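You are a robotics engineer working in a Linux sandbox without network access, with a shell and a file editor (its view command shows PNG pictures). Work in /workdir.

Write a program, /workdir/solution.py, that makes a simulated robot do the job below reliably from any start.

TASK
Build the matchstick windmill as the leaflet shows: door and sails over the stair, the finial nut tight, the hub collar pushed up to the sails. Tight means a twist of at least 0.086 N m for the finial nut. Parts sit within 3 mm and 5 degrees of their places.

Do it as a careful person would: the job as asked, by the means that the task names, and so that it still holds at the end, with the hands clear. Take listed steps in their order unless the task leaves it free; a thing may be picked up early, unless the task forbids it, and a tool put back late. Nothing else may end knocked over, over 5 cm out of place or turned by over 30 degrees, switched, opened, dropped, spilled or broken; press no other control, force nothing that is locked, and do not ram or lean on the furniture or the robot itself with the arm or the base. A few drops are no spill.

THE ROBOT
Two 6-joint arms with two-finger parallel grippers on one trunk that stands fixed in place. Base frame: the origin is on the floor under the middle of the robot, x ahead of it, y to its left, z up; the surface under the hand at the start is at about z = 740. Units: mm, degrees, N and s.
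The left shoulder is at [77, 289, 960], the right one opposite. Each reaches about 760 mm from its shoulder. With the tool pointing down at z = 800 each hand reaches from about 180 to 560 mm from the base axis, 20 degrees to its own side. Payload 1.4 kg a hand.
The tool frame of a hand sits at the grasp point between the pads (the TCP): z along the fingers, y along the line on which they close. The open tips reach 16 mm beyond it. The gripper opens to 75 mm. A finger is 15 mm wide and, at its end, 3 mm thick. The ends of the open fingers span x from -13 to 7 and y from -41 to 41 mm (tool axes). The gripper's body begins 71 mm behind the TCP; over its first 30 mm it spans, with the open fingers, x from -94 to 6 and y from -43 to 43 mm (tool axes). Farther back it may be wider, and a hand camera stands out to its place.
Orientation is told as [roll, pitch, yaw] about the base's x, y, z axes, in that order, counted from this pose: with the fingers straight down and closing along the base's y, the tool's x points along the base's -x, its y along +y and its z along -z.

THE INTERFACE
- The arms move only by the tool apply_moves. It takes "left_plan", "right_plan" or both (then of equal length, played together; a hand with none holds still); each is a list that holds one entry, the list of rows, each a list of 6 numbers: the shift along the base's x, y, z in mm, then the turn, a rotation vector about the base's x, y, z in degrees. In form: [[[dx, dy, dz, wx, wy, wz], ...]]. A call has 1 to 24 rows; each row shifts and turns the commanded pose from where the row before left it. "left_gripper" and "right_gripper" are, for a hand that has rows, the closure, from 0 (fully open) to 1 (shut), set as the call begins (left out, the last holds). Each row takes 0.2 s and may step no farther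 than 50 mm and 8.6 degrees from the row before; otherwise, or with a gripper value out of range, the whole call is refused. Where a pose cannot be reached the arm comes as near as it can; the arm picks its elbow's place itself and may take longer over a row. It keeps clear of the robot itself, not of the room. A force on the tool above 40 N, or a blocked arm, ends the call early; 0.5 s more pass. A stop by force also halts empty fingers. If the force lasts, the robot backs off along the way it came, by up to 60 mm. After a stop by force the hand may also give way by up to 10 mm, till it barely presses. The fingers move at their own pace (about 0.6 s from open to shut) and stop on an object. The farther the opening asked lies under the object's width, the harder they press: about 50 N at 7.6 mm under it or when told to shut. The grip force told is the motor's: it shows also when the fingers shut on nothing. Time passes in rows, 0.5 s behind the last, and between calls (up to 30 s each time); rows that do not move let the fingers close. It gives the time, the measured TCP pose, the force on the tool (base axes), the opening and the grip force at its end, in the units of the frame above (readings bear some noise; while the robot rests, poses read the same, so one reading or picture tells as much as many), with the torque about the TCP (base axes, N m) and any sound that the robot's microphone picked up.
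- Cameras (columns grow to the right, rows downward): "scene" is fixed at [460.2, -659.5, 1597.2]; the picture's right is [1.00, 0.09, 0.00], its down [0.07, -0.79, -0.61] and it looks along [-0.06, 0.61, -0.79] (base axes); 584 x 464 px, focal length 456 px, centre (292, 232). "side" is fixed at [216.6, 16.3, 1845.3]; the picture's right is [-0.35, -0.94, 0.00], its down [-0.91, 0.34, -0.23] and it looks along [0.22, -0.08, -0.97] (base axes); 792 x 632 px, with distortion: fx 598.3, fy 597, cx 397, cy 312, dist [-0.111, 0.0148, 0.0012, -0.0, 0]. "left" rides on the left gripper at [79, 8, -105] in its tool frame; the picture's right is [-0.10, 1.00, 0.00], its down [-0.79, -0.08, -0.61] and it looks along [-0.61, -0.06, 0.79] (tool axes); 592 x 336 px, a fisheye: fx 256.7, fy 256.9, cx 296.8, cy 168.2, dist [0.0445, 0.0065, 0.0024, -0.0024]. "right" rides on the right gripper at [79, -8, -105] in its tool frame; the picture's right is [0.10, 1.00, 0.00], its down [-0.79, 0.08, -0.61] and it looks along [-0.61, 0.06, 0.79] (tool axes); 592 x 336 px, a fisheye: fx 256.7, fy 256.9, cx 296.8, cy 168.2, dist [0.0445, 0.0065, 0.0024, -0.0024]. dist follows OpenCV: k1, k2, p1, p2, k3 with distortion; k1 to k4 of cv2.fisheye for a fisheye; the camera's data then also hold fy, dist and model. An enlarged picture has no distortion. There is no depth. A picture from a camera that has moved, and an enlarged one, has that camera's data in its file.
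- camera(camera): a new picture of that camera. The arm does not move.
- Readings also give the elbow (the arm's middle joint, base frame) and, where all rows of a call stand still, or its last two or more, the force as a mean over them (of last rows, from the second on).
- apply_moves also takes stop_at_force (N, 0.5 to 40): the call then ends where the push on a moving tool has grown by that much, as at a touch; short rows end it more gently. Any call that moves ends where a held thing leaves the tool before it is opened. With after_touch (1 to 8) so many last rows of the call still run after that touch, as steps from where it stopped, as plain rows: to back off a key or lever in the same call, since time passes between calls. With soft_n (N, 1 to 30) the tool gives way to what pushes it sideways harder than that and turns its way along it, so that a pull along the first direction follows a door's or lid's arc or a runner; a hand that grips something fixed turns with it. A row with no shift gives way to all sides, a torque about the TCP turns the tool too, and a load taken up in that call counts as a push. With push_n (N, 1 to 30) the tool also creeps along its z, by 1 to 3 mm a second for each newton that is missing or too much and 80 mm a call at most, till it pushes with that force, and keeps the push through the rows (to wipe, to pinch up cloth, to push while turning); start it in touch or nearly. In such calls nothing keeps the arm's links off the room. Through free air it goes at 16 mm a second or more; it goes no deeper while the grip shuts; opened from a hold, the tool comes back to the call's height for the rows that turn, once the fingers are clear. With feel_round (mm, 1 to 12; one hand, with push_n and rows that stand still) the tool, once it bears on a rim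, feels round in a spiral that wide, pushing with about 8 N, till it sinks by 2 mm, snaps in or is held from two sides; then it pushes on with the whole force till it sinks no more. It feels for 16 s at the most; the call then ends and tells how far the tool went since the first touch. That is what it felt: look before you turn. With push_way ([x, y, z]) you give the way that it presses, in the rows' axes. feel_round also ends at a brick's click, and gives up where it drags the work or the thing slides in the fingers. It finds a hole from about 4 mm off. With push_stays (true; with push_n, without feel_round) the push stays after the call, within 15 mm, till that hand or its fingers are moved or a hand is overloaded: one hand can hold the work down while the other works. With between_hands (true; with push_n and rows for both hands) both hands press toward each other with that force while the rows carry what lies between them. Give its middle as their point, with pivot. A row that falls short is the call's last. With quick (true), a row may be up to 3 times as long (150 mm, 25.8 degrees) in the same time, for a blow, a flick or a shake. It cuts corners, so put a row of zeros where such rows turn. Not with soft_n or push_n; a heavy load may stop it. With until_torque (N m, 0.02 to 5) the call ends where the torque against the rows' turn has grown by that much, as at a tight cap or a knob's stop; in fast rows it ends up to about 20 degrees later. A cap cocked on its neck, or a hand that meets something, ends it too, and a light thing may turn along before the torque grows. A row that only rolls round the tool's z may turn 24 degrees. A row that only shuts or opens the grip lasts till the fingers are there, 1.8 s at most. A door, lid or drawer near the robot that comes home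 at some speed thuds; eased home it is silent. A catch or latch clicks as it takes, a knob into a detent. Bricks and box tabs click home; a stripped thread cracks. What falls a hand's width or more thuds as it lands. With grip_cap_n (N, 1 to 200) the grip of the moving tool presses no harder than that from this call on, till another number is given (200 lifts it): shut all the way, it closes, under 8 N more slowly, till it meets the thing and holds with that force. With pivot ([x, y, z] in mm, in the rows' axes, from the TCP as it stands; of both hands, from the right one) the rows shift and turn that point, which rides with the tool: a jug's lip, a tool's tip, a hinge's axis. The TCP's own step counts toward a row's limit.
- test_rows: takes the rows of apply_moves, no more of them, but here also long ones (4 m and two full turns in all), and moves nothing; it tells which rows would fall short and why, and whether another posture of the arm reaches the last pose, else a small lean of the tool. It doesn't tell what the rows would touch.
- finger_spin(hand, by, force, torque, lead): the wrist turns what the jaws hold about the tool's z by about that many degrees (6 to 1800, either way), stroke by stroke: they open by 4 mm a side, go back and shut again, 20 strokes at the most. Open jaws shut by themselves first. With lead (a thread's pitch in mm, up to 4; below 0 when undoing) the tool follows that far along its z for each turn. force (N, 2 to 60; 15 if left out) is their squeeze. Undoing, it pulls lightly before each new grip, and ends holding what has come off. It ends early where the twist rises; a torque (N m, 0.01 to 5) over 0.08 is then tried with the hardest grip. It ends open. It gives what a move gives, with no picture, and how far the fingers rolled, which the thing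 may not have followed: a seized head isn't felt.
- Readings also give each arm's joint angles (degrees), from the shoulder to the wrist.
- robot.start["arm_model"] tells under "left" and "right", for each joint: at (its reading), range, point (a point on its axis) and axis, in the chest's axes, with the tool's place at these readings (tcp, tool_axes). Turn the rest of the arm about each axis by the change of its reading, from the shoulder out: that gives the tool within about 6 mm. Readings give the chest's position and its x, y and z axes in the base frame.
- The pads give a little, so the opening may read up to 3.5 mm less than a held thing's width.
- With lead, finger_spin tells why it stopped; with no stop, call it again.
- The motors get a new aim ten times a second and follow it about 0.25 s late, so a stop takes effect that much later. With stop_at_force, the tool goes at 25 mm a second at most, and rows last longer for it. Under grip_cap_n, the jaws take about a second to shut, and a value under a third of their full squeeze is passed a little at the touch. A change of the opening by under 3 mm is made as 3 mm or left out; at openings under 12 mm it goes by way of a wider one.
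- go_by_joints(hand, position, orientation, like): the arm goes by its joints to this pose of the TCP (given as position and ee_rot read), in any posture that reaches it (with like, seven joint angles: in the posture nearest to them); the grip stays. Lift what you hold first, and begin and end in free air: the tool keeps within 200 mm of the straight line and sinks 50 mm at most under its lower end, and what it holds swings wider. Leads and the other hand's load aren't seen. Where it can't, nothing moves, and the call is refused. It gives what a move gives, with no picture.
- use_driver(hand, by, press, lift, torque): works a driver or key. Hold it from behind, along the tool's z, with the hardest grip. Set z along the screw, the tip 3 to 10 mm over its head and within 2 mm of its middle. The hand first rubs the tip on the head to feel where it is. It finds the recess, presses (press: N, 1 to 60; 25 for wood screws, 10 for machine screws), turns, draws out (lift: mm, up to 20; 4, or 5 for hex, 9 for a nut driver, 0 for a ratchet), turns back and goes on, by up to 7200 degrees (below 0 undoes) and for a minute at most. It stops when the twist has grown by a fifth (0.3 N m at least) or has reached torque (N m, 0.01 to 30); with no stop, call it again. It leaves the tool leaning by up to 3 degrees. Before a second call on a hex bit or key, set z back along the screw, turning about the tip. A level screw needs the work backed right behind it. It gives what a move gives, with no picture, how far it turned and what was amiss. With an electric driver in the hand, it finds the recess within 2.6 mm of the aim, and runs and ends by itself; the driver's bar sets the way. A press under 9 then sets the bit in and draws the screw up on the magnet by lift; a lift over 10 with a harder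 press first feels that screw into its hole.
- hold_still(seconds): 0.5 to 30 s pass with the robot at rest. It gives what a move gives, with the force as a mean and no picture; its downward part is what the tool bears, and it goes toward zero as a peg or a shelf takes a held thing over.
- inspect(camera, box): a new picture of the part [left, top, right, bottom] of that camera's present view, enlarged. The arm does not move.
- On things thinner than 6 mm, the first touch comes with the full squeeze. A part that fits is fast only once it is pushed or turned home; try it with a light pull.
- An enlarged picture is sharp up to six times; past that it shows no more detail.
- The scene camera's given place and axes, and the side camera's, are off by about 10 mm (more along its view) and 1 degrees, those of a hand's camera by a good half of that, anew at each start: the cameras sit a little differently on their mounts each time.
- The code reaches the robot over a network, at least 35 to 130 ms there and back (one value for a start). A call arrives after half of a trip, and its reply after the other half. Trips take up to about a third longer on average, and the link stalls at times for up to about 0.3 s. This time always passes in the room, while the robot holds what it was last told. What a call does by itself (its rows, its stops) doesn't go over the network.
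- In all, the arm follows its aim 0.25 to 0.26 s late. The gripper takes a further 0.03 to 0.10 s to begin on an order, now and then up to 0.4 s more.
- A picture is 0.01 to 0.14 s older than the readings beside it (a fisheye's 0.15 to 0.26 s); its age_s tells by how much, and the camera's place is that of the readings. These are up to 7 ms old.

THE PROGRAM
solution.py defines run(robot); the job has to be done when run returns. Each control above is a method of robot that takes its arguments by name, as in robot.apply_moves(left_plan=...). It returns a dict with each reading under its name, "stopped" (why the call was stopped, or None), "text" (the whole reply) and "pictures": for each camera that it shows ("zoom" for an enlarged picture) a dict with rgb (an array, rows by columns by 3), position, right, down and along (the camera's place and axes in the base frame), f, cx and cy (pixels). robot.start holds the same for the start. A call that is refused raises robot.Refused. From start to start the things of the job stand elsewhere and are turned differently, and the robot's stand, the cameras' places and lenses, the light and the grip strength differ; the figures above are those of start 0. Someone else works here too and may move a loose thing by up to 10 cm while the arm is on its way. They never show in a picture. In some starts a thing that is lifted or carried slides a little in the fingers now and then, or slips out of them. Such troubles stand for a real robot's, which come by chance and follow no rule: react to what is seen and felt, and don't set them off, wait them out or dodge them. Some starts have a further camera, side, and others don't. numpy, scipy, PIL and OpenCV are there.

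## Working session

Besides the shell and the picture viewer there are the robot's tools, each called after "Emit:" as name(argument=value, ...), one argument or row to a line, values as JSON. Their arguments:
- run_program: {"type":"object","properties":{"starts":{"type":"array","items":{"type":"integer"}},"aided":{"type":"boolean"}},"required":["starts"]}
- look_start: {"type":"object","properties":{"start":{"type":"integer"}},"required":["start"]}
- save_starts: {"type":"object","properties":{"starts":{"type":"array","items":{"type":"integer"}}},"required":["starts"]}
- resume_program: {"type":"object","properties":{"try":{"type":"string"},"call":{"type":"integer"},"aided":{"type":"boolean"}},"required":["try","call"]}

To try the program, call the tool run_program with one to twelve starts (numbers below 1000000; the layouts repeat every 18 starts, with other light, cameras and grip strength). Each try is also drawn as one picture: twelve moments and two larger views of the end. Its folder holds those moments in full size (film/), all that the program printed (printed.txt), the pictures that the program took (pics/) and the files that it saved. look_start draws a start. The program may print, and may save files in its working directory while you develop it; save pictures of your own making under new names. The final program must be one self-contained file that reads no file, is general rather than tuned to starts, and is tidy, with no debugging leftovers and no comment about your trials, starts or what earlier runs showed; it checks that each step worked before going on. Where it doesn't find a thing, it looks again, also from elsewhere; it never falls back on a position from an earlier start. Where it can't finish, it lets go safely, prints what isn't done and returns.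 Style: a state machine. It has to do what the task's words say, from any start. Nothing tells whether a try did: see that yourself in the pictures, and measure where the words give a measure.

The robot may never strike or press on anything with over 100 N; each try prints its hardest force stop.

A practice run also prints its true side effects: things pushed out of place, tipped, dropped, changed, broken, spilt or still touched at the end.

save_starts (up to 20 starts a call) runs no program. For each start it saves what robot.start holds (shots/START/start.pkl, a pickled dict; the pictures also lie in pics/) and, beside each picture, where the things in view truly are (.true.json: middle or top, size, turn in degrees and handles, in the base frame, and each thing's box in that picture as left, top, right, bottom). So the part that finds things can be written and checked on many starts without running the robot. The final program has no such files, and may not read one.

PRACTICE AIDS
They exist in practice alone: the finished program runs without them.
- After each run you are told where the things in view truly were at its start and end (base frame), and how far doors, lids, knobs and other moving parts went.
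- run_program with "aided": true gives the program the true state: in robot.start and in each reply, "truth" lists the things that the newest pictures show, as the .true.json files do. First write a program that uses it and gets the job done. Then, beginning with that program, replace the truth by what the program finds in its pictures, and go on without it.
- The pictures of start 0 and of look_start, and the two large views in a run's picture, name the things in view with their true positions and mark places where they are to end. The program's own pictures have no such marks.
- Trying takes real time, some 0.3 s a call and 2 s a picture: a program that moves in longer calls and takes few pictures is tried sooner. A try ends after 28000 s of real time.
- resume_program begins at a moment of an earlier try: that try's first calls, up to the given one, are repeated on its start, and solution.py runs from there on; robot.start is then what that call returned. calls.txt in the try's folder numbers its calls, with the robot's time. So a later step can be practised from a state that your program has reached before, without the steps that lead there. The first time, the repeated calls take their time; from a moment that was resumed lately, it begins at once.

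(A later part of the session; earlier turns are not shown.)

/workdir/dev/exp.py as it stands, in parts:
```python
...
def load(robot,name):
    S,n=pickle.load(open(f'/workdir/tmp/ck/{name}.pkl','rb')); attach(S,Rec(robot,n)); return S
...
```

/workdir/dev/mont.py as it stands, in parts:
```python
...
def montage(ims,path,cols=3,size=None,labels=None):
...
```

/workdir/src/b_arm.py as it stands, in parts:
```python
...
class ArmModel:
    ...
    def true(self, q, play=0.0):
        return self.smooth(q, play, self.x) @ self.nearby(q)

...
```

```bash
cd /workdir; cat src/i_parts.py src/j_plan.py dev/exp.py dev/truth.py dev/t11.py dev/t12.py
```

```text
from h_scene import *

# ----------------------------------------------------------------------------
# The parts: how each can rest, how it can be held, and where it goes
# ----------------------------------------------------------------------------


def turns_about(axis, count):
    return list(pose(turn(axis, np.arange(count) * 2 * np.pi / count)))


ANYWHERE = (-200, 200)


class Grip:
    """Two faces that lie across y, and the turns that give the part's like pairs of faces.

    The pads should cover the faces, which span xs and zs, about the point best. The finger tips
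    keep a margin inside x_room and z_room, on the sides that they point toward.
    """

    def __init__(self, width, xs, zs, best, x_room=ANYWHERE, z_room=ANYWHERE, turns=(np.eye(4),),
                 margins=(4, 2.5), cost=0):
        self.width, self.spans, self.best = width, np.array([xs, zs], float), np.array(best, float)
        self.room, self.turns, self.margins, self.cost = np.array([x_room, z_room]), turns, margins, cost

    def placements(self):
        """For each way the fingers can point, the best tool poses and their costs."""
        def lattice(spans, step):
            return np.stack(np.meshgrid(*(np.arange(low + step / 2, high, step) for low, high in spans)),
                            -1).reshape(-1, 2)

        near = np.clip(self.spans, self.best[:, None] - 16, self.best[:, None] + 16)
        face, tips = lattice(near, 1.5), lattice(self.best[:, None] + [-12, 12], 1)
        for sign, angle in itertools.product((1, -1), range(0, 360, 10)):
            rot = aligning(Y, sign * Y) @ turn(Y, angle * DEG)
            axes = rot[::2, ::2]
            across, along = np.moveaxis((face - tips[:, None]) @ axes, -1, 0)
            covered = (along < 0) & (along > -26) & (across < 6) & (across > 0.8 * along - 6.9)
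            count = covered.sum(1) + 1e-6
            cost = 9 * np.exp(-count * 1.5 ** 2 / 60) + norm(covered @ face / count[:, None] - self.best) / 2.5
            corners = tips[:, None] + np.outer([-6.9, 6], axes[:, 0])
            inside = np.c_[corners.min(1) - self.room[:, 0], self.room[:, 1] - corners.max(1)]
            inside = inside[:, np.r_[-axes[:, 1], axes[:, 1]] > -0.1].min(1)
            for k in {np.where(inside >= margin, cost, np.inf).argmin() for margin in self.margins}:
                if inside[k] >= min(self.margins) and count[k] * 1.5 ** 2 > 28:
                    tip = np.array([tips[k, 0], 0, tips[k, 1]])
                    yield pose(rot, tip - rot @ (0, 0, FINGER[0][0])), self.cost + cost[k]


class Grasp:
    """The tool's pose in a part's frame, the width it closes on, and how much less it is liked."""

    def __init__(self, tool, width, cost, openings):
        self.tool, self.width, self.cost, self.openings = tool, width, cost, openings


class Part(Body):
    """A part of the kit. It goes along way, over the last depth mm, to its seat on its parent."""

    def __init__(self, name, solids, symmetries, grips, parent, seat, depth, way=-Z):
        super().__init__(Shape(solids), None)
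        self.name, self.symmetries, self.grips = name, symmetries, grips
        self.parent, self.seat, self.depth, self.way = parent, seat, depth, way
        self.doubt, self.built = None, False
        self.rests = self.find_rests()
        self.grasps = self.find_grasps()

    def find_rests(self):
        """The unlike ways to lie on a plane at height 0, each with the tilt that it can stand."""
        hulls = [ConvexHull(corners) for corners, material in self.shape.solids if material != DARK]
        mass = np.average([h.points.mean(0) for h in hulls], 0, [h.volume for h in hulls])
        corners, rests = np.vstack([h.points for h in hulls]), []
        for *down, offset in np.unique(ConvexHull(corners).equations.round(4), axis=0):
            rest = pose(aligning(down, -Z), (0, 0, -offset))
            rest[:2, 3] = -apply(rest, self.shape.centre)[:2]
            points, middle = apply(rest, corners), apply(rest, mass)
            foot = ConvexHull(points[points[:, 2] < 0.3, :2], qhull_options="QJ").equations
            tilt = np.arctan2(-(foot[:, :2] @ middle[:2] + foot[:, 2]).max(), middle[2])
            alike = any((s[:3, :3] @ down) @ other[2, :3] < -0.98 for s in self.symmetries for other, _ in rests)
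            if tilt > 5 * DEG and not alike:
                rests.append((rest, tilt))
        return sorted(rests, key=lambda r: -r[0][2, 2] - r[1] / 10)

    def find_grasps(self):
        """All ways to put the pads on the gripping places without the hand meeting the part."""
        grasps, itself = [], [Body(self.shape, np.eye(4))]
        for grip in self.grips:
            tools, costs = (np.array(a) for a in zip(*grip.placements()))

            def fits(opening, backs, room):
                balls = gripper_balls(opening)
                return np.min([clearance(apply(tools @ shift(0, 0, -back), balls[:, :3]), balls[:, 3], itself, 3)
                               for back in backs], 0) > room

            openings = [min(grip.width + spare, FULL_OPENING) for spare in (16, 10, 6)]
            opened = np.transpose([fits(opening, (0, 8, 16, 28), 1.0) for opening in openings])
            for k in np.flatnonzero(fits(grip.width + 2.5, (0,), 0.1) & opened.any(1)):
                wide = list(itertools.compress(openings, opened[k]))
                grasps += [Grasp(turned @ tools[k], grip.width, costs[k], wide) for turned in grip.turns]
        return grasps

    def goal(self):
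        return self.parent.pose @ self.seat


def make_parts(ground):
    """The parts in the leaflet's order."""
    once, square, eighths = turns_about(Z, 1), turns_about(Z, 4), turns_about(Z, 8)[:4]

    def by_peg(z, cost):
        return Grip(16, (-8, 8), (z, z + 10), (0, z + 5), z_room=(z, 200), turns=square[:2], cost=cost)

    def by_wall(width):
        half = 0.207 * width
        return Grip(width - 2, (-half, half), (0, 30), (0, 18), (-half - 4, half + 4), (0, 200), eighths, (8,))

    def tier(name, width, band, parent, height):
        return Part(name, tier_solids(width, band), square, [by_wall(width), by_peg(30, 3)],
                    parent, shift(0, 0, height), 11)

    def sail(name, colour, seat, depth):
        grips = [Grip(23.5, (-3.5, 3.5), (-11.7, 11.7), (0, 0), (-3.5, 3.5), turns=[pose(turn(X, 90 * DEG))],
                      margins=(1.5,)),
                 Grip(23.5, (-3.5, 3.5), (2.2, 11.7), (0, 7), z_room=(2.2, 200), turns=turns_about(X, 2),
                      margins=(2.5, 1.5), cost=2)]
        return Part(name, sail_solids(colour), [a @ b for a in turns_about(X, 2) for b in turns_about(Z, 2)],
                    grips, shaft, seat, depth, X)

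    stair = Part("stair", stair_solids(), once, [Grip(24, (-4, 16), (0, 13), (7, 7), z_room=(0, 200))],
                 ground, shift(-38, 0, 12), 7)
    door = Part("door tier", door_tier_solids(), once, [by_wall(60), by_peg(30, 3)], ground, shift(10, 0, 12), 11)
    wide = tier("wide tier", 55, RED, door, 30)
    by_boss = Grip(49, (-10, 10), (5, 18), (0, 12), z_room=(5, 200), turns=eighths)
    gallery = Part("gallery", gallery_solids(), square, [by_boss, by_peg(18, 2)], wide, shift(0, 0, 30), 11)
    medium = tier("medium tier", 49, BLUE, gallery, 18)
    narrow = tier("narrow tier", 44, GREEN, medium, 30)
    by_sides = Grip(40, (-30, 45), (0, 26), (2, 15), z_room=(0, 200), margins=(6,))
    by_top = Grip(15, (-7.5, 7.5), (26, 34), (0, 30), z_room=(26, 200), turns=square[1:2], margins=(1.5,), cost=5)
    head = Part("head", head_solids(), once, [by_sides, by_top], narrow, shift(0, 0, 30), 11)
    roof = Part("roof", roof_solids(), square,
                [Grip(44, (-22, 22), (0, 9), (0, 5), z_room=(0, 200), turns=square[:2], margins=(2.5, 1.5))],
                head, shift(0, 0, 26), 31.5)
    by_rim = Grip(17.8, (-3.5, 3.5), (0, 12), (0, 6), (-8.9, 8.9), (-1, 200), turns_about(Z, 24)[:12], (3,))
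    nut = Part("finial nut", nut_solids(), turns_about(Z, 24), [by_rim], head, shift(0, 0, 48), 9.5)
    by_faces = [Grip(5, (-7.5, 26.5), (18, 46), best, z_room=(13, 200), margins=(6,), cost=cost)
                for best, cost in (((4, 31), 0), ((13, 37), 2))]
    vane = Part("tail vane", vane_solids(), once, by_faces, head, shift(33.5, 0, 13), 13)
    by_block = Grip(16, (-16, 0), (-8, 8), (-8, 0), (-200, 0), (-8, 8), turns_about(X, 4)[:2])
    shaft = Part("wind shaft", shaft_solids(), turns_about(X, 4), [by_block], head, shift(-30, 0, 15.4), 19, X)
    red = sail("red sail", RED, shift(-19.5, 0, 0), 29.5)
    blue = sail("blue sail", BLUE, pose(turn(X, 90 * DEG), (-26.5, 0, 0)), 22.5)
    by_flats = Grip(22, (-6, 6), (-4.6, 4.6), (0, 0), (-6, 6), (-11, 11), turns_about(X, 8)[:4], (3, 2))
    collar = Part("hub collar", collar_solids(), [a @ b for a in turns_about(X, 4) for b in turns_about(Z, 2)],
                  [by_flats], shaft, shift(-36, 0, 0), 15.5, X)
    return [stair, door, wide, gallery, medium, narrow, head, roof, nut, vane, shaft, red, blue, collar]
from i_parts import *

# ----------------------------------------------------------------------------
# Planning: with which hand and grasp a part gets to its seat, if need be by way of the mat
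# ----------------------------------------------------------------------------

BACK_OFF = 42.0         # how far along the fingers a hand stands off before and after a grasp
LIFT = 34.0             # how far a part is lifted straight up
HOVER = 12.0            # how far a part waits before it meets its parent
REGRASP_COST = 14.0


class Move:
    """One carry: the hand, the grasp, its opening at both ends, and where the part is to be left."""

    def __init__(self, hand, grasp, openings, target, final):
        self.hand, self.grasp, self.target, self.final = hand, grasp, target, final
        self.pick_opening, self.leave_opening = openings


class Planner:
    """Weighs every grasp of a part, by either hand, at the places where it may be taken or left."""

    def __init__(self, scene, part):
        self.scene, self.part = scene, part
        self.tools = np.array([grasp.tool for grasp in part.grasps])
        self.costs = np.array([grasp.cost for grasp in part.grasps], float)

    def reach_costs(self, at, lift, care=1.0):
        """By hand and grasp, the cost of the arm's posture at the part, lifted, and backed off."""
        tools = at[..., None, :, :] @ self.tools
        ends = np.stack([tools, shift(lift) @ tools, tools @ shift(0, 0, -BACK_OFF)])
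        joints = np.stack([hand.model.joints(ends, rounds=0) for hand in self.scene.hands], -3)
        least, stretch = slack(joints).min(0), np.maximum(90 - joints[0, ..., 2] / DEG, 0)
        flatness = np.maximum(np.arccos(np.clip(-tools[..., None, :, 2, 2], -1, 1)) / DEG - 45, 0)
        cost = (np.maximum(20 - least, 0) / 7) ** 2 + (flatness / 25) ** 2 + care * (stretch / 20) ** 2
        return np.where(least > 5, cost, np.inf)

    def room(self, hand, grasp, at, lift):
        """The cost of what stands round a grasp, and the opening to come or go with."""
        tool, best = at @ grasp.tool, (np.inf, None)
        ways = np.array([tool @ shift(0, 0, -back) for back in (0, 12, 26, BACK_OFF)]
                        + [shift(lift * share) @ tool for share in (0.5, 1)])
        for opening in grasp.openings:
            rooms = self.scene.room(hand, ways, opening, without=[self.part], enough=8)
            cost = (8 - rooms.min()) ** 2 / 10 + (16 - min(opening - grasp.width, 16)) / 4
            if rooms.min() > 1.2 and cost < best[0]:
                best = cost, opening
            if rooms.min() > 4 or rooms.min() < -6:
                break
        return best

    def spots(self):
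        """Poses in which the part could be left on the mat for another grasp."""
        part, board = self.part, self.scene.board.pose
        half = BOARD_SIZE / 2 - min(part.shape.radius, 45) - 8
        places = np.array([(x, y, 0) for x in np.linspace(-half[0], half[0], 7)
                           for y in np.linspace(-half[1], half[1], 25)])
        places = apply(board, places)
        others = self.scene.standing([part, self.scene.board])
        column = places[:, None] + np.outer([5, 25, 50], Z)
        room = np.minimum(clearance(column, np.zeros(3), others, 130) - part.shape.radius, 45)
        chosen = []
        for k in np.argsort((places[:, 0] - places[:, 0].min()) / 12 - room):
            if room[k] > 8 and all(norm(places[k] - other) > 75 for other in chosen):
                chosen.append(places[k])
        rests = [rest for rest, tilt in part.rests if tilt > 20 * DEG]
        return [(pose(turn(Z, yaw * DEG), place) @ rest, number)
                for number, rest in enumerate(rests) for place in chosen[:12] for yaw in range(0, 360, 30)]

    def floor_costs(self, at):
        """By grasp, the cost of coming near the mat on which the part lies."""
        lowest = [(apply(at @ g.tool, balls[:, :3])[:, 2] - balls[:, 3]).min() - MAT_HEIGHT
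                  for g in self.part.grasps for balls in [gripper_balls(g.openings[0])]]
        return np.where(np.array(lowest) > 1.2, 0, np.inf)

    def plan(self, shunned=()):
        """The first move of the cheapest way to the seat; shunned are (hand, grasp) that failed."""
        part, hands = self.part, self.scene.hands
        up, out = LIFT * Z, -(part.depth + HOVER) * part.way
        places = [(part.pose, up)] + [(part.goal() @ s, out) for s in part.symmetries]
        table = np.array([self.reach_costs(at, lift, 1 if lift is up else 3) for at, lift in places])
        for hand, grasp in shunned:
            table[0, hands.index(hand), part.grasps.index(grasp)] += 6
        goals, checked = len(places), {}

        def check(place, h, g):
            """Adds the cost of the room round a grasp, once; tells whether that was new."""
            if (place, h, g) in checked:
                return False
            cost, checked[place, h, g] = self.room(hands[h], part.grasps[g], *places[place])
            table[place, h, g] += cost
            return cost > 0

        for regrasps in (0, 2):
            while True:
                cost, legs = self.cheapest(table, goals, regrasps)
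                if not legs or not any([check(place, h, g) for ends, h, g in legs for place in ends]):
                    break
            if regrasps or cost < REGRASP_COST:
                break
            spots = self.spots()
            floors = {number: self.floor_costs(at) for number, at in {n: at for at, n in spots}.items()}
            places += [(at, up) for at, _ in spots]
            table = np.concatenate([table] + [(self.reach_costs(at, up) + floors[n])[None] for at, n in spots])
        if not legs:
            raise Trouble(f"no hand can take the {part.name} to its place")
        (_, place), h, g = legs[0]
        self.cost, self.legs = cost, legs
        return Move(hands[h], part.grasps[g], (checked[0, h, g], checked[place, h, g]), places[place][0],
                    place < goals)

    def cheapest(self, table, goals, regrasps):
        """The least cost from place 0 to a goal, and the carries: their two places, hand and grasp."""
        flat = table.reshape(len(table), -1)
        own = np.tile(self.costs, table.shape[1])
        onward = np.r_[np.inf, np.zeros(goals - 1), np.full(len(table) - goals, np.inf)]
        stages = []
        for _ in range(regrasps + 1):
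            ends = (flat + onward[:, None]).argmin(0)
            totals = flat + (flat[ends, np.arange(len(ends))] + onward[ends] + own)
            stages.append((ends, totals.argmin(1)))
            onward[goals:] = totals[goals:].min(1) + REGRASP_COST
        cost, legs, place = totals[0].min(), [], 0
        for ends, choices in stages[::-1] if np.isfinite(cost) else ():
            choice = choices[place]
            legs.append(((place, ends[choice]), *divmod(choice, len(self.costs))))
            place = ends[choice]
            if place < goals:
                break
        return cost, legs
import sys,os,pickle,time,re; sys.path[:0]=['/workdir/src','/workdir/dev']
from j_plan import *
import truth as TR
np.set_printoptions(precision=2, suppress=True, linewidth=170)
def fmt(g): return '[%.1f %.1f %.1f | %.1f %.1f %.1f]'%(*g[:3],*(g[3:]/DEG))
def heading(hand,p): d=p-shoulder(hand.side); return np.arctan2(d[1],d[0])
KNOWN=re.compile(r'^(t:|left_|right_|chest |(left|right) joints allow)')
class Rec:
    def __init__(s,robot,n=0): s.robot=robot; s.n=n; s.start=robot.start; s.Refused=robot.Refused; s.quiet=False
    def __getattr__(s,name):
        f=getattr(s.robot,name)
        def call(**k):
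            r=f(**k); s.n+=1; s.last=r
            x=[l for l in r['text'].split('\n') if l.strip() and not KNOWN.match(l)]
            if name not in('inspect','camera') and (x or r['stopped']) and not s.quiet: print('  <%d %s> %s'%(s.n,name,' '.join(x)[:200]))
            return r
        return call
def attach(S,robot):
    S.robot=robot
    for h in S.hands: h.robot=robot
def save(S,name):
    r=S.robot; attach(S,None); run=os.path.basename(os.getcwd())
    pickle.dump((S,r.n),open(f'/workdir/tmp/ck/{run}_{name}.pkl','wb')); attach(S,r); print('CK',run,name,r.n)
def load(robot,name):
    S,n=pickle.load(open(f'/workdir/tmp/ck/{name}.pkl','rb')); attach(S,Rec(robot,n)); return S
def start_no(): return int(re.search(r'start(\d+)',os.getcwd()).group(1))
def seed(S,i):
    T=TR.things(i); B=TR.board_of(T); Q=TR.poses(T,B,S.parts); off=S.board.pose@inv(shift(*B,752))
    for p in S.parts: p.pose=off@Q[p.name] if p.name in Q else None
    S.off=off
def overlay(view,bodies,others,name,size=700):
    im=np.clip(view.rgb,0,255).astype(np.uint8).copy(); e=Edges(view,bodies,list(others)+view.screens)
    for u in view.project(e.points): cv2.circle(im,tuple((u*8).round().astype(int)),6,(0,255,255),-1,cv2.LINE_AA,3)
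    cv2.imwrite(name+'.png',im[:,:,::-1])
def setup(robot,hands=(0,1)):
    S=Scene(Rec(robot)); first=True
    for hand in [S.hands[k] for k in hands]:
        P=S.ground.pose[:3,3]+12*Z
        S.travel(hand,S.aimed(hand,P,360,tool_axes(heading(hand,P),15*DEG),18))
        f=S.measure_mount(hand); print(hand.name,'mount',fmt(gap(np.eye(4),f.pose)),round(f.share,2),f.count)
        v=hand.picture(P,330 if first else 170); g=S.ground_in(v)
        if first: S.set_board(shift(g[0]-15,g[1],752)); v=hand.picture(g,130); g=S.ground_in(v); first=False
        P=S.ground.pose[:3,3]+12*Z
        hand.model.x[:2]+=(P-g)[:2]; v.pose=shift(P-g)@v.pose; v.screens[0].pose=hand.tool
        print(S.place_camera(hand,v,14),round(v.fit.share,2),v.fit.count)
        for dh,lean,roll,d in ((0,20,0,330),(0,40,0,330),(30,35,0,330),(-30,35,0,330),(0,30,50,330),(0,30,-50,330)):
            T=S.aimed(hand,P,d,tool_axes(heading(hand,P)+dh*DEG,lean*DEG,roll*DEG))
            if slack(hand.model.joints(T))<3 or S.room(hand,T[None],enough=60)[0]<59 or T[2,3]<900: print('skip'); continue
            S.travel(hand,T); t0=hand.tool; v=S.look(hand,P,120,6)
        print(' ',fmt(gap(t0,hand.tool)),round(v.fit.share,2),v.fit.count,'miss',fmt(gap(T,t0)))
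        S.park(hand)
    S.parts=make_parts(S.ground)
    return S
def see(S,h,p,name,doubt,reach):
    v=S.look(h,p.centre,p.shape.radius+22); oth=S.standing([p])
    f=fit_shape(p.shape,p.pose,doubt,[v],oth,reach); print(name,fmt(gap(p.pose,f.pose)),round(f.share,2),f.count,'cam',round(v.fit.share,2),v.fit.count); p.pose=f.pose
    overlay(v,[p],oth,name)
def inhand(S,h,name,reach=3,doubt=spread(2,3)):
    p=h.load.part; at=h.tool@h.load.pose; v=S.look(h,apply(at,p.shape.centre),p.shape.radius+25); T=v.pose@inv(v.mount); at=T@h.load.pose
    f=fit_shape(p.shape,at,doubt,[v],S.standing(),reach); new=inv(T)@f.pose
    print(name,'slip',fmt(gap(at,f.pose)),round(f.share,2),f.count,'cam',round(v.fit.share,2),v.fit.count,'open',h.opening); h.load.pose=new
    overlay(v,[Body(p.shape,f.pose)],S.standing(),name); return f.pose
def pick(S,p,cap=25,m=None):
    m=m or Planner(S,p).plan(); h=m.hand; g=m.grasp; T=m.target@g.tool
    print('==',p.name,h.name,g.width,m.pick_opening,m.final,'lean',round(np.arccos(-T[2,2])/DEG),h.model.joints(p.pose@g.tool)/DEG,h.model.joints(T)/DEG)
    S.park(S.other(h)); S.travel(h,p.pose@g.tool@shift(0,0,-BACK_OFF)); h.grip(m.pick_opening)
    level=max(r[2,:3]@(s[:3,:3].T@p.pose[2,:3]) for r,_ in p.rests for s in p.symmetries)>.999
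    d=spread([3,3,.3],[.3,.3,5]) if level else spread(3,5)
    see(S,h,p,p.name[:4]+'_pre',d,5); h.glide(p.pose@g.tool); print('miss',fmt(gap(p.pose@g.tool,h.tool)))
    h.grip(0,grip_cap_n=cap); h.run([h.command]*3)
    h.load=Load(p,inv(h.tool)@p.pose); h.glide(shift(0,0,LIFT)@h.tool); inhand(S,h,p.name[:4]+'_lifted'); return m
def peck(S,h,goal,tries=5,mouth=(0,0,0),hover=4):
    p=h.load.part
    def off(): return gap(goal,h.tool@h.load.pose)
    for k in range(tries):
        h.glide(shift(-p.way*(p.depth+hover))@goal@inv(h.load.pose),3); inhand(S,h,p.name[:4]+'_hover',1.5,spread(.7,1))
        j,rate,rest=h.line_up(apply(h.load.pose,mouth),apply(goal,mouth)-p.way*(p.depth-.3),p.way)
        c=rest.copy(); c[j]=h.q[j]+rate*(-off()[:3]@p.way-p.depth+4)+np.sign(rate)*FRICTION[j]*1.3; a=off()
        h.run(list(np.linspace(rest,c,5))+[c]); print(' peck',fmt(a),fmt(off()),h.force)
        if -off()[:3]@p.way<p.depth-2: return True
    return False
def press(h,F,point,n=3):
    c=h.q+jacobian(h.side,h.q,apply(h.reading,point)).T@np.r_[F,0,0,0]/STIFFNESS
    h.run(list(np.linspace(h.command,c,n+1)[1:])+[c,c])
def both(S,h,name,reach=2.5,doubt=spread(1,2),quiet=False):
    p=h.load.part; par=p.parent; at=h.tool@h.load.pose; P=(apply(at,p.shape.centre)+p.goal()[:3,3])/2; R=max(p.shape.radius+25,55)
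    V=[S.look(k,P,R) for k in (h,S.other(h))]; at=V[0].pose@inv(V[0].mount)@h.load.pose; oth=S.standing([par])
    for v in V[1:]: v.screens[1]=h.gripper()
    f,g=fit_together([Body(p.shape,at),par],[doubt,spread([1,1,.4],[1,1,2]) if par is not S.ground else spread([.5,.5,.1],[.1,.1,.5])],V,oth,reach)
    if not quiet: print(name,'slip',fmt(gap(at,f.pose)),round(f.share,2),'parent',fmt(gap(par.pose,g.pose)),round(g.share,2),'cam',[(round(v.fit.share,2),int(v.fit.count)) for v in V])
    h.load.pose=inv(h.tool)@f.pose; par.pose=g.pose
    for k,v in enumerate(V): overlay(v,[Body(p.shape,f.pose),par],oth,name+str(k))
def peck(S,h,sym,tries=6,mouth=(0,0,0),hover=4):
    p=h.load.part
    def off(): return gap(p.goal()@sym,h.tool@h.load.pose)
    for k in range(tries):
        h.glide(shift(-p.way*(p.depth+hover))@p.goal()@sym@inv(h.load.pose),3); both(S,h,p.name[:4]+'_hover'); goal=p.goal()@sym; n=S.robot.n
        j,rate,rest=h.line_up(apply(h.load.pose,mouth),apply(goal,mouth)-p.way*(p.depth-.3),p.way)
        c=rest.copy(); c[j]=h.q[j]+rate*(-off()[:3]@p.way-p.depth+4)+np.sign(rate)*FRICTION[j]*1.3; a=off()
        h.run(list(np.linspace(rest,c,5))+[c]); print(' peck J%d n%d'%(j+1,S.robot.n-n-1),fmt(a),fmt(off()),h.force)
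        if -off()[:3]@p.way<p.depth-2: return True
    return False
def release(S,h,m,goal):
    p=h.load.part; h.grip(m.leave_opening); p.pose=goal; h.load=None; h.glide(h.tool@shift(0,0,-BACK_OFF))
    V=[S.look(k,p.centre,p.shape.radius+30) for k in S.hands]; par=p.parent
    f,g=fit_together([p,par],[spread(2,3),spread(.7,1)],V,S.standing([p,par]),3); p.pose,par.pose=f.pose,g.pose
    print('final',fmt(gap(goal,p.pose)),'rel',fmt(gap(p.goal()@inv(m.target)@m.target,p.pose))[:22],round(f.share,2),round(g.share,2))
    for k,v in enumerate(V): overlay(v,[p,par],S.standing([p,par]),p.name[:4]+'_left%d'%k)
# poses of the parts from the practice truth (yaw + tilt only; tilted ones need a fit)
import json,glob,sys; sys.path[:0]=['/workdir/src','/workdir/dev']
from j_plan import *
NAMES={'door stair':'stair','mill gallery':'gallery','mill head':'head','mill roof':'roof'}
def things(i):
    out={}
    for f in glob.glob(f'/workdir/shots/{i%18}/pics/*.true.json'):
        for t in json.load(open(f))['things']: out[t['name'],tuple(t['centre'])]=t
    return list(out.values())
def board_of(T):
    t=[t for t in T if t['name']=='hub collar']
    if t: return np.array(t[0]['centre'][:2])+[100,370]
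    t=[t for t in T if t['name']=='wind shaft']; return np.round(np.array(t[0]['centre'][:2])+[73,140])
def poses(T,B,parts):
    P={p.name:p for p in parts}; out={}
    for t in T:
        n=NAMES.get(t['name'],t['name']); c=np.array(t['centre'])
        if n=='sail arm': n='blue sail' if c[2]>800 else 'red sail'
        if n not in P: continue
        R=turn(Z,(t['yaw']+90)*DEG)
        if n in('wind shaft','hub collar'): R=np.eye(3)
        elif n=='blue sail': R=turn(X,90*DEG)
        elif n=='finial nut' and t['tilt']>45: R=turn(Z,t['yaw']*DEG)@turn(Y,90*DEG)
        elif t['tilt']>60: R=R@(turn(Y,90*DEG) if n=='red sail' else turn(X,90*DEG))
        elif t['tilt']>3:
            d=c[:2]-B; k=np.argmax(abs(d)-BOARD_SIZE/2); o=np.eye(3)[k]*np.sign(d[k]); R=turn(np.cross(Z,o),t['tilt']*DEG)@R
        out[n]=pose(R,c-R@P[n].shape.centre)
    return out
from truth import *
import pickle,time
class R: pass
t=time.time(); r=R(); r.start=pickle.load(open('shots/0/start.pkl','rb')); S=Scene(r); S.parts=make_parts(S.ground); print(time.time()-t)
print([(p.name,len(p.grasps),[round(t/DEG) for _,t in p.rests]) for p in S.parts])
for i in map(int,sys.argv[1:] or range(18)):
    T=things(i); B=board_of(T); S.set_board(shift(*B,752)); Q=poses(T,B,S.parts); t=time.time(); out=[]
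    for p in S.parts: p.pose=Q.get(p.name)
    for p in S.parts:
        if p.pose is None: out.append(p.name[:4]+':?')
        else:
          try:
            pl=Planner(S,p); m=pl.plan(); lean=np.arccos(-(m.target@m.grasp.tool)[2,2])/DEG
            out.append('%s:%s%.0f'%(p.name[:4],''.join('LR'[h] for _,h,_ in pl.legs),pl.cost-REGRASP_COST*(len(pl.legs)-1)))
          except Trouble as e: out.append(p.name[:4]+':FAIL')
        p.pose=p.goal()
    print(i,B,'%.0fs'%(time.time()-t),' '.join(out))
from truth import *
import pickle,time
class R: pass
r=R(); r.start=pickle.load(open('shots/0/start.pkl','rb')); S=Scene(r); S.parts=make_parts(S.ground)
i=int(sys.argv[1]); T=things(i); B=board_of(T); S.set_board(shift(*B,752)); Q=poses(T,B,S.parts)
for p in S.parts: p.pose=Q.get(p.name)
def why(p,hand,g,at,lift):
    tool=at@g.tool; ways=np.array([tool@shift(0,0,-b) for b in (0,12,26,BACK_OFF)]+[shift(lift*s)@tool for s in (.5,1)]); o=g.openings[-1]
    balls=gripper_balls(o); c,rr=link_balls(hand.side,ways); C=np.concatenate([c,apply(ways,balls[:,:3])],1); Rr=np.r_[rr,balls[:,3]]; best=(99,)
    for b in S.standing([p])+[S.surroundings]:
        d=b.shape.distance(apply(inv(b.pose),C.reshape(-1,3))).reshape(C.shape[:2])-Rr; w,k=np.unravel_index(d.argmin(),d.shape)
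        best=min(best,(d.min(),getattr(b,'name','fix%d'%len(b.shape.solids)),w,'link' if k<len(rr) else str(balls[k-len(rr)].round().astype(int).tolist())))
    return best
for p in S.parts:
    if any(p.name.startswith(a) for a in sys.argv[2:]):
        pl=Planner(S,p); print(p.name)
        for tag,at,lift in [('start',p.pose,LIFT*Z)]+[('goal',p.goal(),-(p.depth+HOVER)*p.way)]:
            c=pl.reach_costs(at,lift)
            for h in (0,1):
                I=np.flatnonzero(np.isfinite(c[h])); W=[why(p,S.hands[h],p.grasps[g],at,lift) for g in I[:80]]
                L=[round(np.arccos(-(at@p.grasps[g].tool)[2,2])/DEG) for g in I[:80]]
                o=np.argsort([-w[0] for w in W])[:3]
                print('  ',tag,'LR'[h],len(I),'ok',sum(w[0]>1.2 for w in W),[('%d:%.1f %s %d %s'%(L[k],*W[k])) for k in o])
    p.pose=p.goal()
```

View /workdir/start0/pics/000_scene.png

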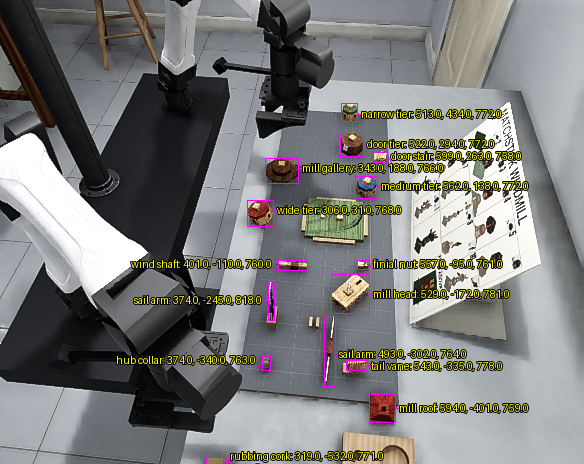

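```bash
cd /workdir; cut -c1-220 runs/020_start0/printed.txt; ls tmp | head -80; ls tmp/ck
```

```text
== gallery left 49 65 True lean 31 [ 31.5   19.22 134.18  17.31 117.8   78.28] [ 30.64  37.93  86.35  22.66  81.88 -10.64]
gall_pre [0.4 0.5 0.1 | -0.1 -0.1 -0.0] 0.76 231 cam 0.88 264
miss [-0.4 0.7 -0.5 | 0.1 0.2 0.1]
gall_lifted slip [0.6 0.7 -0.4 | -0.0 -0.1 0.1] 0.58 166 cam 0.8 208 open 48.6
CK 020_start0 gall 172
gall_hover slip [-0.3 -0.0 0.5 | -0.5 0.2 0.0] 0.49 parent [-0.7 0.4 -0.1 | 0.4 0.4 0.5] 0.83 cam [(np.float64(0.77), 268), (np.float64(0.85), 203)]
 peck J2 n3 [0.7 -1.0 16.1 | -0.9 -0.1 -1.0] [-1.5 1.1 4.7 | -0.3 0.9 -0.9] [-2.5  2.4  0.3]
gall_hover slip [0.4 -0.3 -0.3 | 0.0 -0.2 -0.0] 0.51 parent [-0.4 0.0 0.0 | -0.0 0.1 -0.8] 0.87 cam [(np.float64(0.79), 269), (np.float64(0.87), 212)]
 peck J2 n8 [0.3 -0.4 13.3 | -0.1 0.3 0.7] [-0.4 0.1 10.3 | 0.1 0.6 0.7] [-4.6  2.5  2.6]
gall_hover slip [-1.0 0.5 0.3 | 0.3 0.3 -0.2] 0.49 parent [-0.0 0.0 -0.1 | 0.1 0.2 0.1] 0.89 cam [(np.float64(0.76), 252), (np.float64(0.9), 231)]
 peck J2 n2 [0.3 -0.5 11.4 | 0.4 -0.0 -0.2] [-1.1 0.5 4.8 | 0.8 0.5 -0.2] [-4.1  1.   0.3]
gall_hover slip [0.8 -0.6 0.3 | -0.6 -0.8 0.0] 0.44 parent [-0.1 0.1 0.0 | -0.0 -0.1 -0.1] 0.91 cam [(np.float64(0.79), 253), (np.float64(0.91), 229)]
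 peck J2 n4 [-0.3 0.3 9.6 | 0.1 0.1 -0.3] [-1.9 1.0 2.8 | 0.5 0.8 -0.4] [-3.4  1.2  0.4]
down [2.2 0.2 0.8 | 0.0 -0.3 0.0] [ 1.  -0.6  1.5]
final [0.5 -0.5 0.2 | -0.4 0.2 0.7] rel [0.0 -0.2 -0.1 | -0.6  0.64 0.98
== medium tier left 47 63 True lean 40 [ 15.21  42.55 101.57  -6.06  78.01 -11.56] [ 37.7   33.16  92.36  18.34 112.22  33.38]
medi_pre [0.1 0.3 0.1 | -0.1 -0.1 -0.1] 0.86 186 cam 0.91 139
miss [3.1 -0.9 2.8 | -0.1 -0.8 0.1]
medi_lifted slip [2.3 0.6 0.0 | -0.4 -0.8 0.2] 0.8 178 cam 0.92 168 open 46.0
CK 020_start0 medi 224
medi_hover slip [-1.0 0.2 0.1 | 0.3 0.2 -0.2] 0.77 parent [0.2 -0.1 -0.1 | -0.1 0.0 0.1] 0.54 cam [(np.float64(0.95), 78), (np.float64(0.76), 82)]
 peck J2 n3 [0.7 -0.5 15.7 | 0.6 -0.4 -0.1] [-1.5 1.3 2.2 | 1.5 0.8 -0.1] [-2.7  1.3  0.3]
medi_hover slip [0.3 0.2 0.2 | -0.2 -0.5 0.2] 0.79 parent [-0.8 0.7 -0.1 | 0.0 0.1 0.2] 0.5 cam [(np.float64(0.94), 87), (np.float64(0.79), 89)]
 peck J2 n0 [-0.2 0.2 10.3 | 0.2 0.1 0.0] [-1.1 0.7 3.6 | 0.5 0.6 0.0] [-2.7  2.   0.4]
medi_hover slip [-0.3 -0.1 -0.3 | 0.1 0.0 -0.3] 0.71 parent [0.6 0.4 0.0 | -0.1 -0.1 0.2] 0.51 cam [(np.float64(0.97), 85), (np.float64(0.8), 83)]
 peck J2 n4 [0.2 -0.4 13.2 | 0.2 0.0 -0.1] [-1.5 1.2 2.7 | 0.8 0.9 0.0] [-2.2  1.9  0. ]
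down [0.6 -0.7 -0.0 | 0.1 -0.1 -0.0] [ 2.7 -3.   0.9]
final [0.5 -0.4 0.1 | 0.9 -0.5 0.4] rel [0.2 -0.0 -0.0 | 0.7 - 0.88 0.64
== narrow tier left 42 58 True lean 40 [-19.78  33.69 118.54 -14.61  80.95  -8.74] [30.01 26.96 95.98 14.62 80.82 -9.04]
narr_pre [0.4 0.3 0.1 | -0.0 -0.2 -0.3] 0.93 190 cam 0.88 50
miss [1.1 -0.1 -0.4 | 0.5 -0.2 0.3]
narr_lifted slip [1.7 1.2 0.1 | 0.4 -1.0 -0.1] 0.73 162 cam 0.85 69 open 41.6
CK 020_start0 narr 262
narr_hover slip [-0.9 0.9 0.8 | -0.0 0.3 0.2] 0.76 parent [0.1 0.1 -0.3 | -0.7 0.0 0.1] 0.8 cam [(np.float64(0.72), 94), (np.float64(0.6), 34)]
 peck J2 n2 [0.6 -0.2 15.7 | 0.2 -0.0 0.0] [-1.4 1.2 1.3 | 1.0 1.4 0.0] [-2.6  1.1  0.6]
narr_hover slip [0.8 -0.9 0.3 | -0.8 -0.3 0.1] 0.67 parent [-1.7 1.1 0.0 | 0.1 -0.0 -0.3] 0.78 cam [(np.float64(0.72), 97), (np.float64(0.85), 63)]
 peck J2 n1 [0.0 0.5 9.9 | -0.2 0.5 0.6] [-0.9 0.8 2.0 | 0.2 1.2 0.6] [-3.2  1.6 -1.8]
narr_hover slip [-0.5 0.6 -0.1 | 0.6 0.1 -0.1] 0.72 parent [0.4 0.0 0.1 | -0.1 0.1 -0.4] 0.79 cam [(np.float64(0.69), 100), (np.float64(0.89), 71)]
 peck J2 n2 [0.4 -0.1 12.6 | 0.5 0.0 0.0] [-0.3 -0.2 11.2 | 0.6 0.1 -0.1] [-3.6  2.9  2.2]
narr_hover slip [-0.3 0.4 -0.2 | 0.0 0.3 0.1] 0.72 parent [0.9 -0.4 0.1 | 0.1 0.0 0.1] 0.79 cam [(np.float64(0.67), 93), (np.float64(0.88), 67)]
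 peck J2 n5 [0.1 -0.2 12.8 | 0.2 0.1 -0.2] [-1.6 0.8 1.4 | 0.8 1.2 -0.2] [-2.6  2.  -0.1]
down [0.8 -0.1 -0.5 | 0.0 -0.1 0.1] [ 3.5 -1.8  0.2]
final [0.9 -0.3 0.4 | 0.1 -0.4 0.3] rel [0.4 -0.1 0.3 | 1.3 0. 0.88 0.94
== head right 40 56 False lean 40 [  8.31  40.99 104.11   2.53  63.48 -31.72] [ 58.94  49.49  87.24   6.21 106.46  26.11]
head_pre [-0.3 -0.5 -0.1 | 0.0 0.0 0.3] 0.84 195 cam 0.8 167
miss [-2.8 0.1 -0.8 | -0.4 0.3 -0.1]
head_lifted slip [-0.1 0.1 -0.9 | -0.1 0.1 -0.1] 0.74 139 cam 0.81 271 open 39.8
Traceback (most recent call last):
  File "solution.py", line 7, in run
    S.travel(h,shift(-p.way*(p.depth+HOVER))@m.target@inv(h.load.pose)); S.watch(S.other(h),p.goal()[:3,3]+15*Z); save(S,p.name[:4])
    ~~~~~~~~^^^^^^^^^^^^^^^^^^^^^^^^^^^^^^^^^^^^^^^^^^^^^^^^^^^^^^^^^^^
  File "/workdir/src/h_scene.py", line 107, in travel
    for corner in self.route(hand, goal):
                  ~~~~~~~~~~^^^^^^^^^^^^
  File "/workdir/src/h_scene.py", line 102, in route
    raise NoWay(f"the {hand.name} arm finds no free way")
h_scene.NoWay: the right arm finds no free way
a.png
b.png
c.png
cams004.pkl
cams004b.pkl
cams004c.pkl
ck
d.png
dims.pkl
e.png
o.txt
scenes0.png
scenes1.png
009_start0_cal.pkl
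010_start0_hover.pkl
011_start0_hover.pkl
017_start0_three.pkl
018_start0_gall.pkl
019_start0_gall.pkl
020_start0_gall.pkl
020_start0_medi.pkl
020_start0_narr.pkl
```

```bash
cd /workdir; ls runs; ls runs/002_start0 runs/002_start0/pics runs/003_start0/pics | head -70; cat dev/mont.py; python3 -c "
import json,glob
d=json.load(open(sorted(glob.glob('shots/0/pics/*scene*.true.json'))[0]))
print(d.keys())
for t in d['things']: print(t)
" | cut -c1-260
```

```text
002_start0
003_start0
004_start0
005_start0
006_start0
007_start0
008_start0
009_start0
010_start0
011_start0
012_start0
013_start0
014_start0
015_start0
016_start0
017_start0
018_start0
019_start0
020_start0
runs/002_start0:
calls.txt
film
film.png
pics
printed.txt
solution.py

runs/002_start0/pics:
000_left.json
000_left.png
000_right.json
000_right.png
000_scene.json
000_scene.png
000_side.json
000_side.png
001_zoom.json
001_zoom.png
002_zoom.json
002_zoom.png
003_zoom.json
003_zoom.png
004_zoom.json
004_zoom.png
005_zoom.json
005_zoom.png
006_zoom.json
006_zoom.png
007_zoom.json
007_zoom.png
008_zoom.json
008_zoom.png
010_left.json
010_left.png

runs/003_start0/pics:
000_left.json
000_left.png
000_right.json
000_right.png
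000_scene.json
000_scene.png
000_side.json
000_side.png
119_left.json
119_left.png
120_zoom.json
120_zoom.png
121_left.json
121_left.png
122_zoom.json
122_zoom.png
123_left.json
123_left.png
124_zoom.json
124_zoom.png
import numpy as np, cv2
def montage(ims,path,cols=3,size=None,labels=None):
    if size: ims=[cv2.resize(np.ascontiguousarray(i),(size,int(round(size*i.shape[0]/i.shape[1]))),interpolation=cv2.INTER_AREA) for i in ims]
    h=max(i.shape[0] for i in ims); w=max(i.shape[1] for i in ims); rows=(len(ims)+cols-1)//cols
    W=np.zeros((h*rows,w*cols,3),np.uint8)
    for k,i in enumerate(ims):
        y,x=h*(k//cols),w*(k%cols); W[y:y+i.shape[0],x:x+i.shape[1]]=i
        if labels: cv2.putText(W,str(labels[k]),(x+4,y+16),0,.5,(0,0,0),3); cv2.putText(W,str(labels[k]),(x+4,y+16),0,.5,(255,255,0),1)
    cv2.imwrite(path,W[:,:,::-1])
dict_keys(['time_s', 'things'])
{'name': 'door tier', 'centre': [522.0, 294.0, 772.0], 'size': [60.0, 60.0, 41.0], 'yaw': -36.0, 'tilt': 0, 'foot_top_z': [752.0, 793.0], 'box': [340, 133, 363, 156]}
{'name': 'wide tier', 'centre': [306.0, 31.0, 768.0], 'size': [55.0, 55.0, 41.0], 'yaw': -115.0, 'tilt': 16, 'foot_top_z': [738.0, 798.0], 'box': [247, 200, 273, 226]}
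{'name': 'mill gallery', 'centre': [343.0, 188.0, 766.0], 'size': [84.0, 84.0, 29.0], 'yaw': 92.0, 'tilt': 0, 'foot_top_z': [752.0, 781.0], 'box': [265, 158, 298, 183]}
{'name': 'medium tier', 'centre': [562.0, 138.0, 772.0], 'size': [49.0, 49.0, 41.0], 'yaw': -32.0, 'tilt': 0, 'foot_top_z': [752.0, 793.0], 'box': [355, 176, 377, 198]}
{'name': 'narrow tier', 'centre': [513.0, 434.0, 772.0], 'size': [44.0, 44.0, 41.0], 'yaw': -128.0, 'tilt': 0, 'foot_top_z': [752.0, 793.0], 'box': [341, 103, 357, 121]}
{'name': 'door stair', 'centre': [599.0, 263.0, 758.0], 'size': [24.0, 32.0, 13.0], 'yaw': -99.0, 'tilt': 0, 'foot_top_z': [752.0, 765.0], 'box': [373, 152, 387, 162]}
{'name': 'mill head', 'centre': [529.0, -172.0, 781.0], 'size': [40.0, 75.0, 58.0], 'yaw': -40.0, 'tilt': 0, 'foot_top_z': [752.0, 810.0], 'box': [331, 274, 369, 313]}
{'name': 'mill roof', 'centre': [594.0, -401.0, 759.0], 'size': [44.0, 44.0, 22.0], 'yaw': 0.0, 'tilt': 24, 'foot_top_z': [740.0, 778.0], 'box': [369, 394, 395, 422]}
{'name': 'tail vane', 'centre': [543.0, -335.0, 778.0], 'size': [5.0, 34.0, 53.0], 'yaw': -90.0, 'tilt': 0, 'foot_top_z': [752.0, 805.0], 'box': [346, 360, 367, 370]}
{'name': 'wind shaft', 'centre': [401.0, -110.0, 760.0], 'size': [16.0, 16.0, 65.0], 'yaw': -90.0, 'tilt': 90, 'foot_top_z': [752.0, 768.0], 'box': [278, 260, 307, 270]}
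{'name': 'sail arm', 'centre': [493.0, -302.0, 764.0], 'size': [132.0, 7.0, 24.0], 'yaw': -94.0, 'tilt': 0, 'foot_top_z': [752.0, 776.0], 'box': [324, 317, 335, 386]}
{'name': 'sail arm', 'centre': [374.0, -245.0, 818.0], 'size': [132.0, 7.0, 24.0], 'yaw': 178.0, 'tilt': 90, 'foot_top_z': [752.0, 884.0], 'box': [268, 281, 274, 320]}
{'name': 'hub collar', 'centre': [374.0, -340.0, 763.0], 'size': [22.0, 22.0, 12.0], 'yaw': -90.0, 'tilt': 90, 'foot_top_z': [752.0, 774.0], 'box': [262, 356, 270, 370]}
{'name': 'finial nut', 'centre': [557.0, -95.0, 761.0], 'size': [18.0, 18.0, 25.0], 'yaw': -7.0, 'tilt': 90, 'foot_top_z': [752.0, 770.0], 'box': [357, 260, 369, 269]}
{'name': 'rubbing cork', 'centre': [319.0, -532.0, 771.0], 'size': [26.0, 26.0, 62.0], 'yaw': -90.0, 'tilt': 0, 'foot_top_z': [740.0, 802.0], 'box': [206, 457, 226, 464]}
{'name': 'burnisher', 'centre': [389.0, -532.0, 779.0], 'size': [22.0, 22.0, 78.0], 'yaw': -90.0, 'tilt': 0, 'foot_top_z': [740.0, 818.0]}
```

```bash
cd /workdir; export OMP_NUM_THREADS=1; python3 - <<'E'
import sys; sys.path.insert(0,'dev')
from mont import *
import glob
fs=sorted(glob.glob('runs/002_start0/pics/*.png'))[4:]
print(fs)
ims=[cv2.imread(f)[:,:,::-1] for f in fs]
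montage(ims,'tmp/a.png',6,250,[f.split('/')[-1][:-4] for f in fs])
E
```

```text
['runs/002_start0/pics/001_zoom.png', 'runs/002_start0/pics/002_zoom.png', 'runs/002_start0/pics/003_zoom.png', 'runs/002_start0/pics/004_zoom.png', 'runs/002_start0/pics/005_zoom.png', 'runs/002_start0/pics/006_zoom.png', 'runs/002_start0/pics/007_zoom.png', 'runs/002_start0/pics/008_zoom.png', 'runs/002_start0/pics/010_left.png']
```

View /workdir/tmp/a.png

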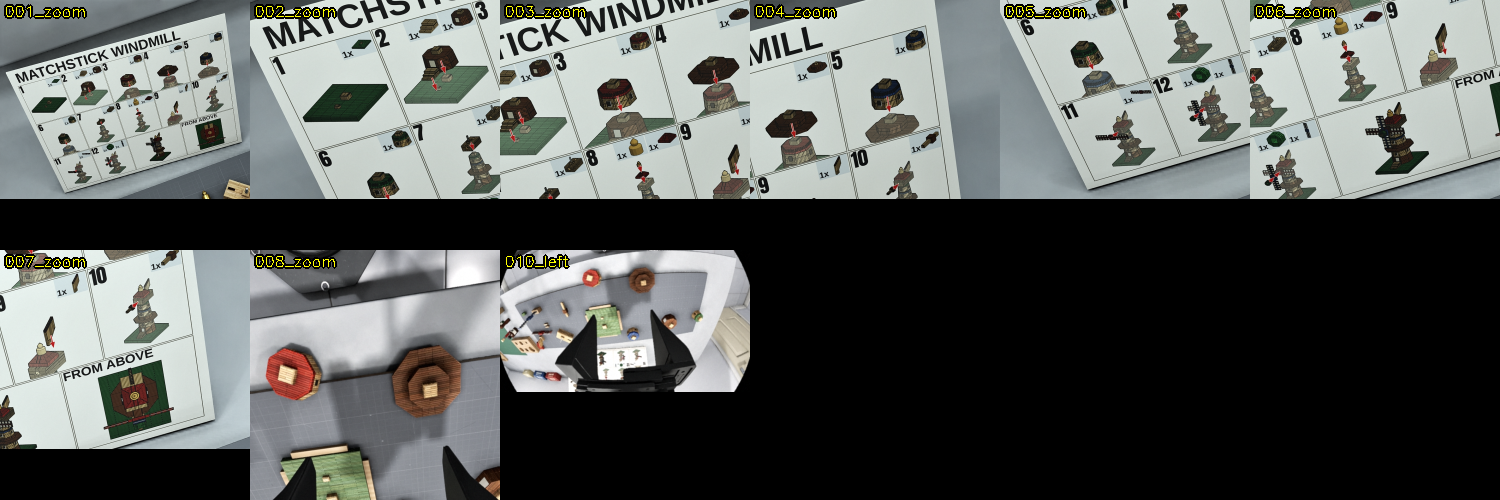

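```bash
cd /workdir; export OMP_NUM_THREADS=1; python3 - <<'E'
import sys; sys.path.insert(0,'dev')
from mont import *
import glob
fs=['runs/002_start0/pics/00%d_zoom.png'%k for k in (5,6,7)]
ims=[cv2.imread(f)[:,:,::-1] for f in fs]
print([i.shape for i in ims])
montage(ims,'tmp/a.png',2,800)
E
```

```text
[(632, 792, 3), (632, 792, 3), (632, 792, 3)]
```

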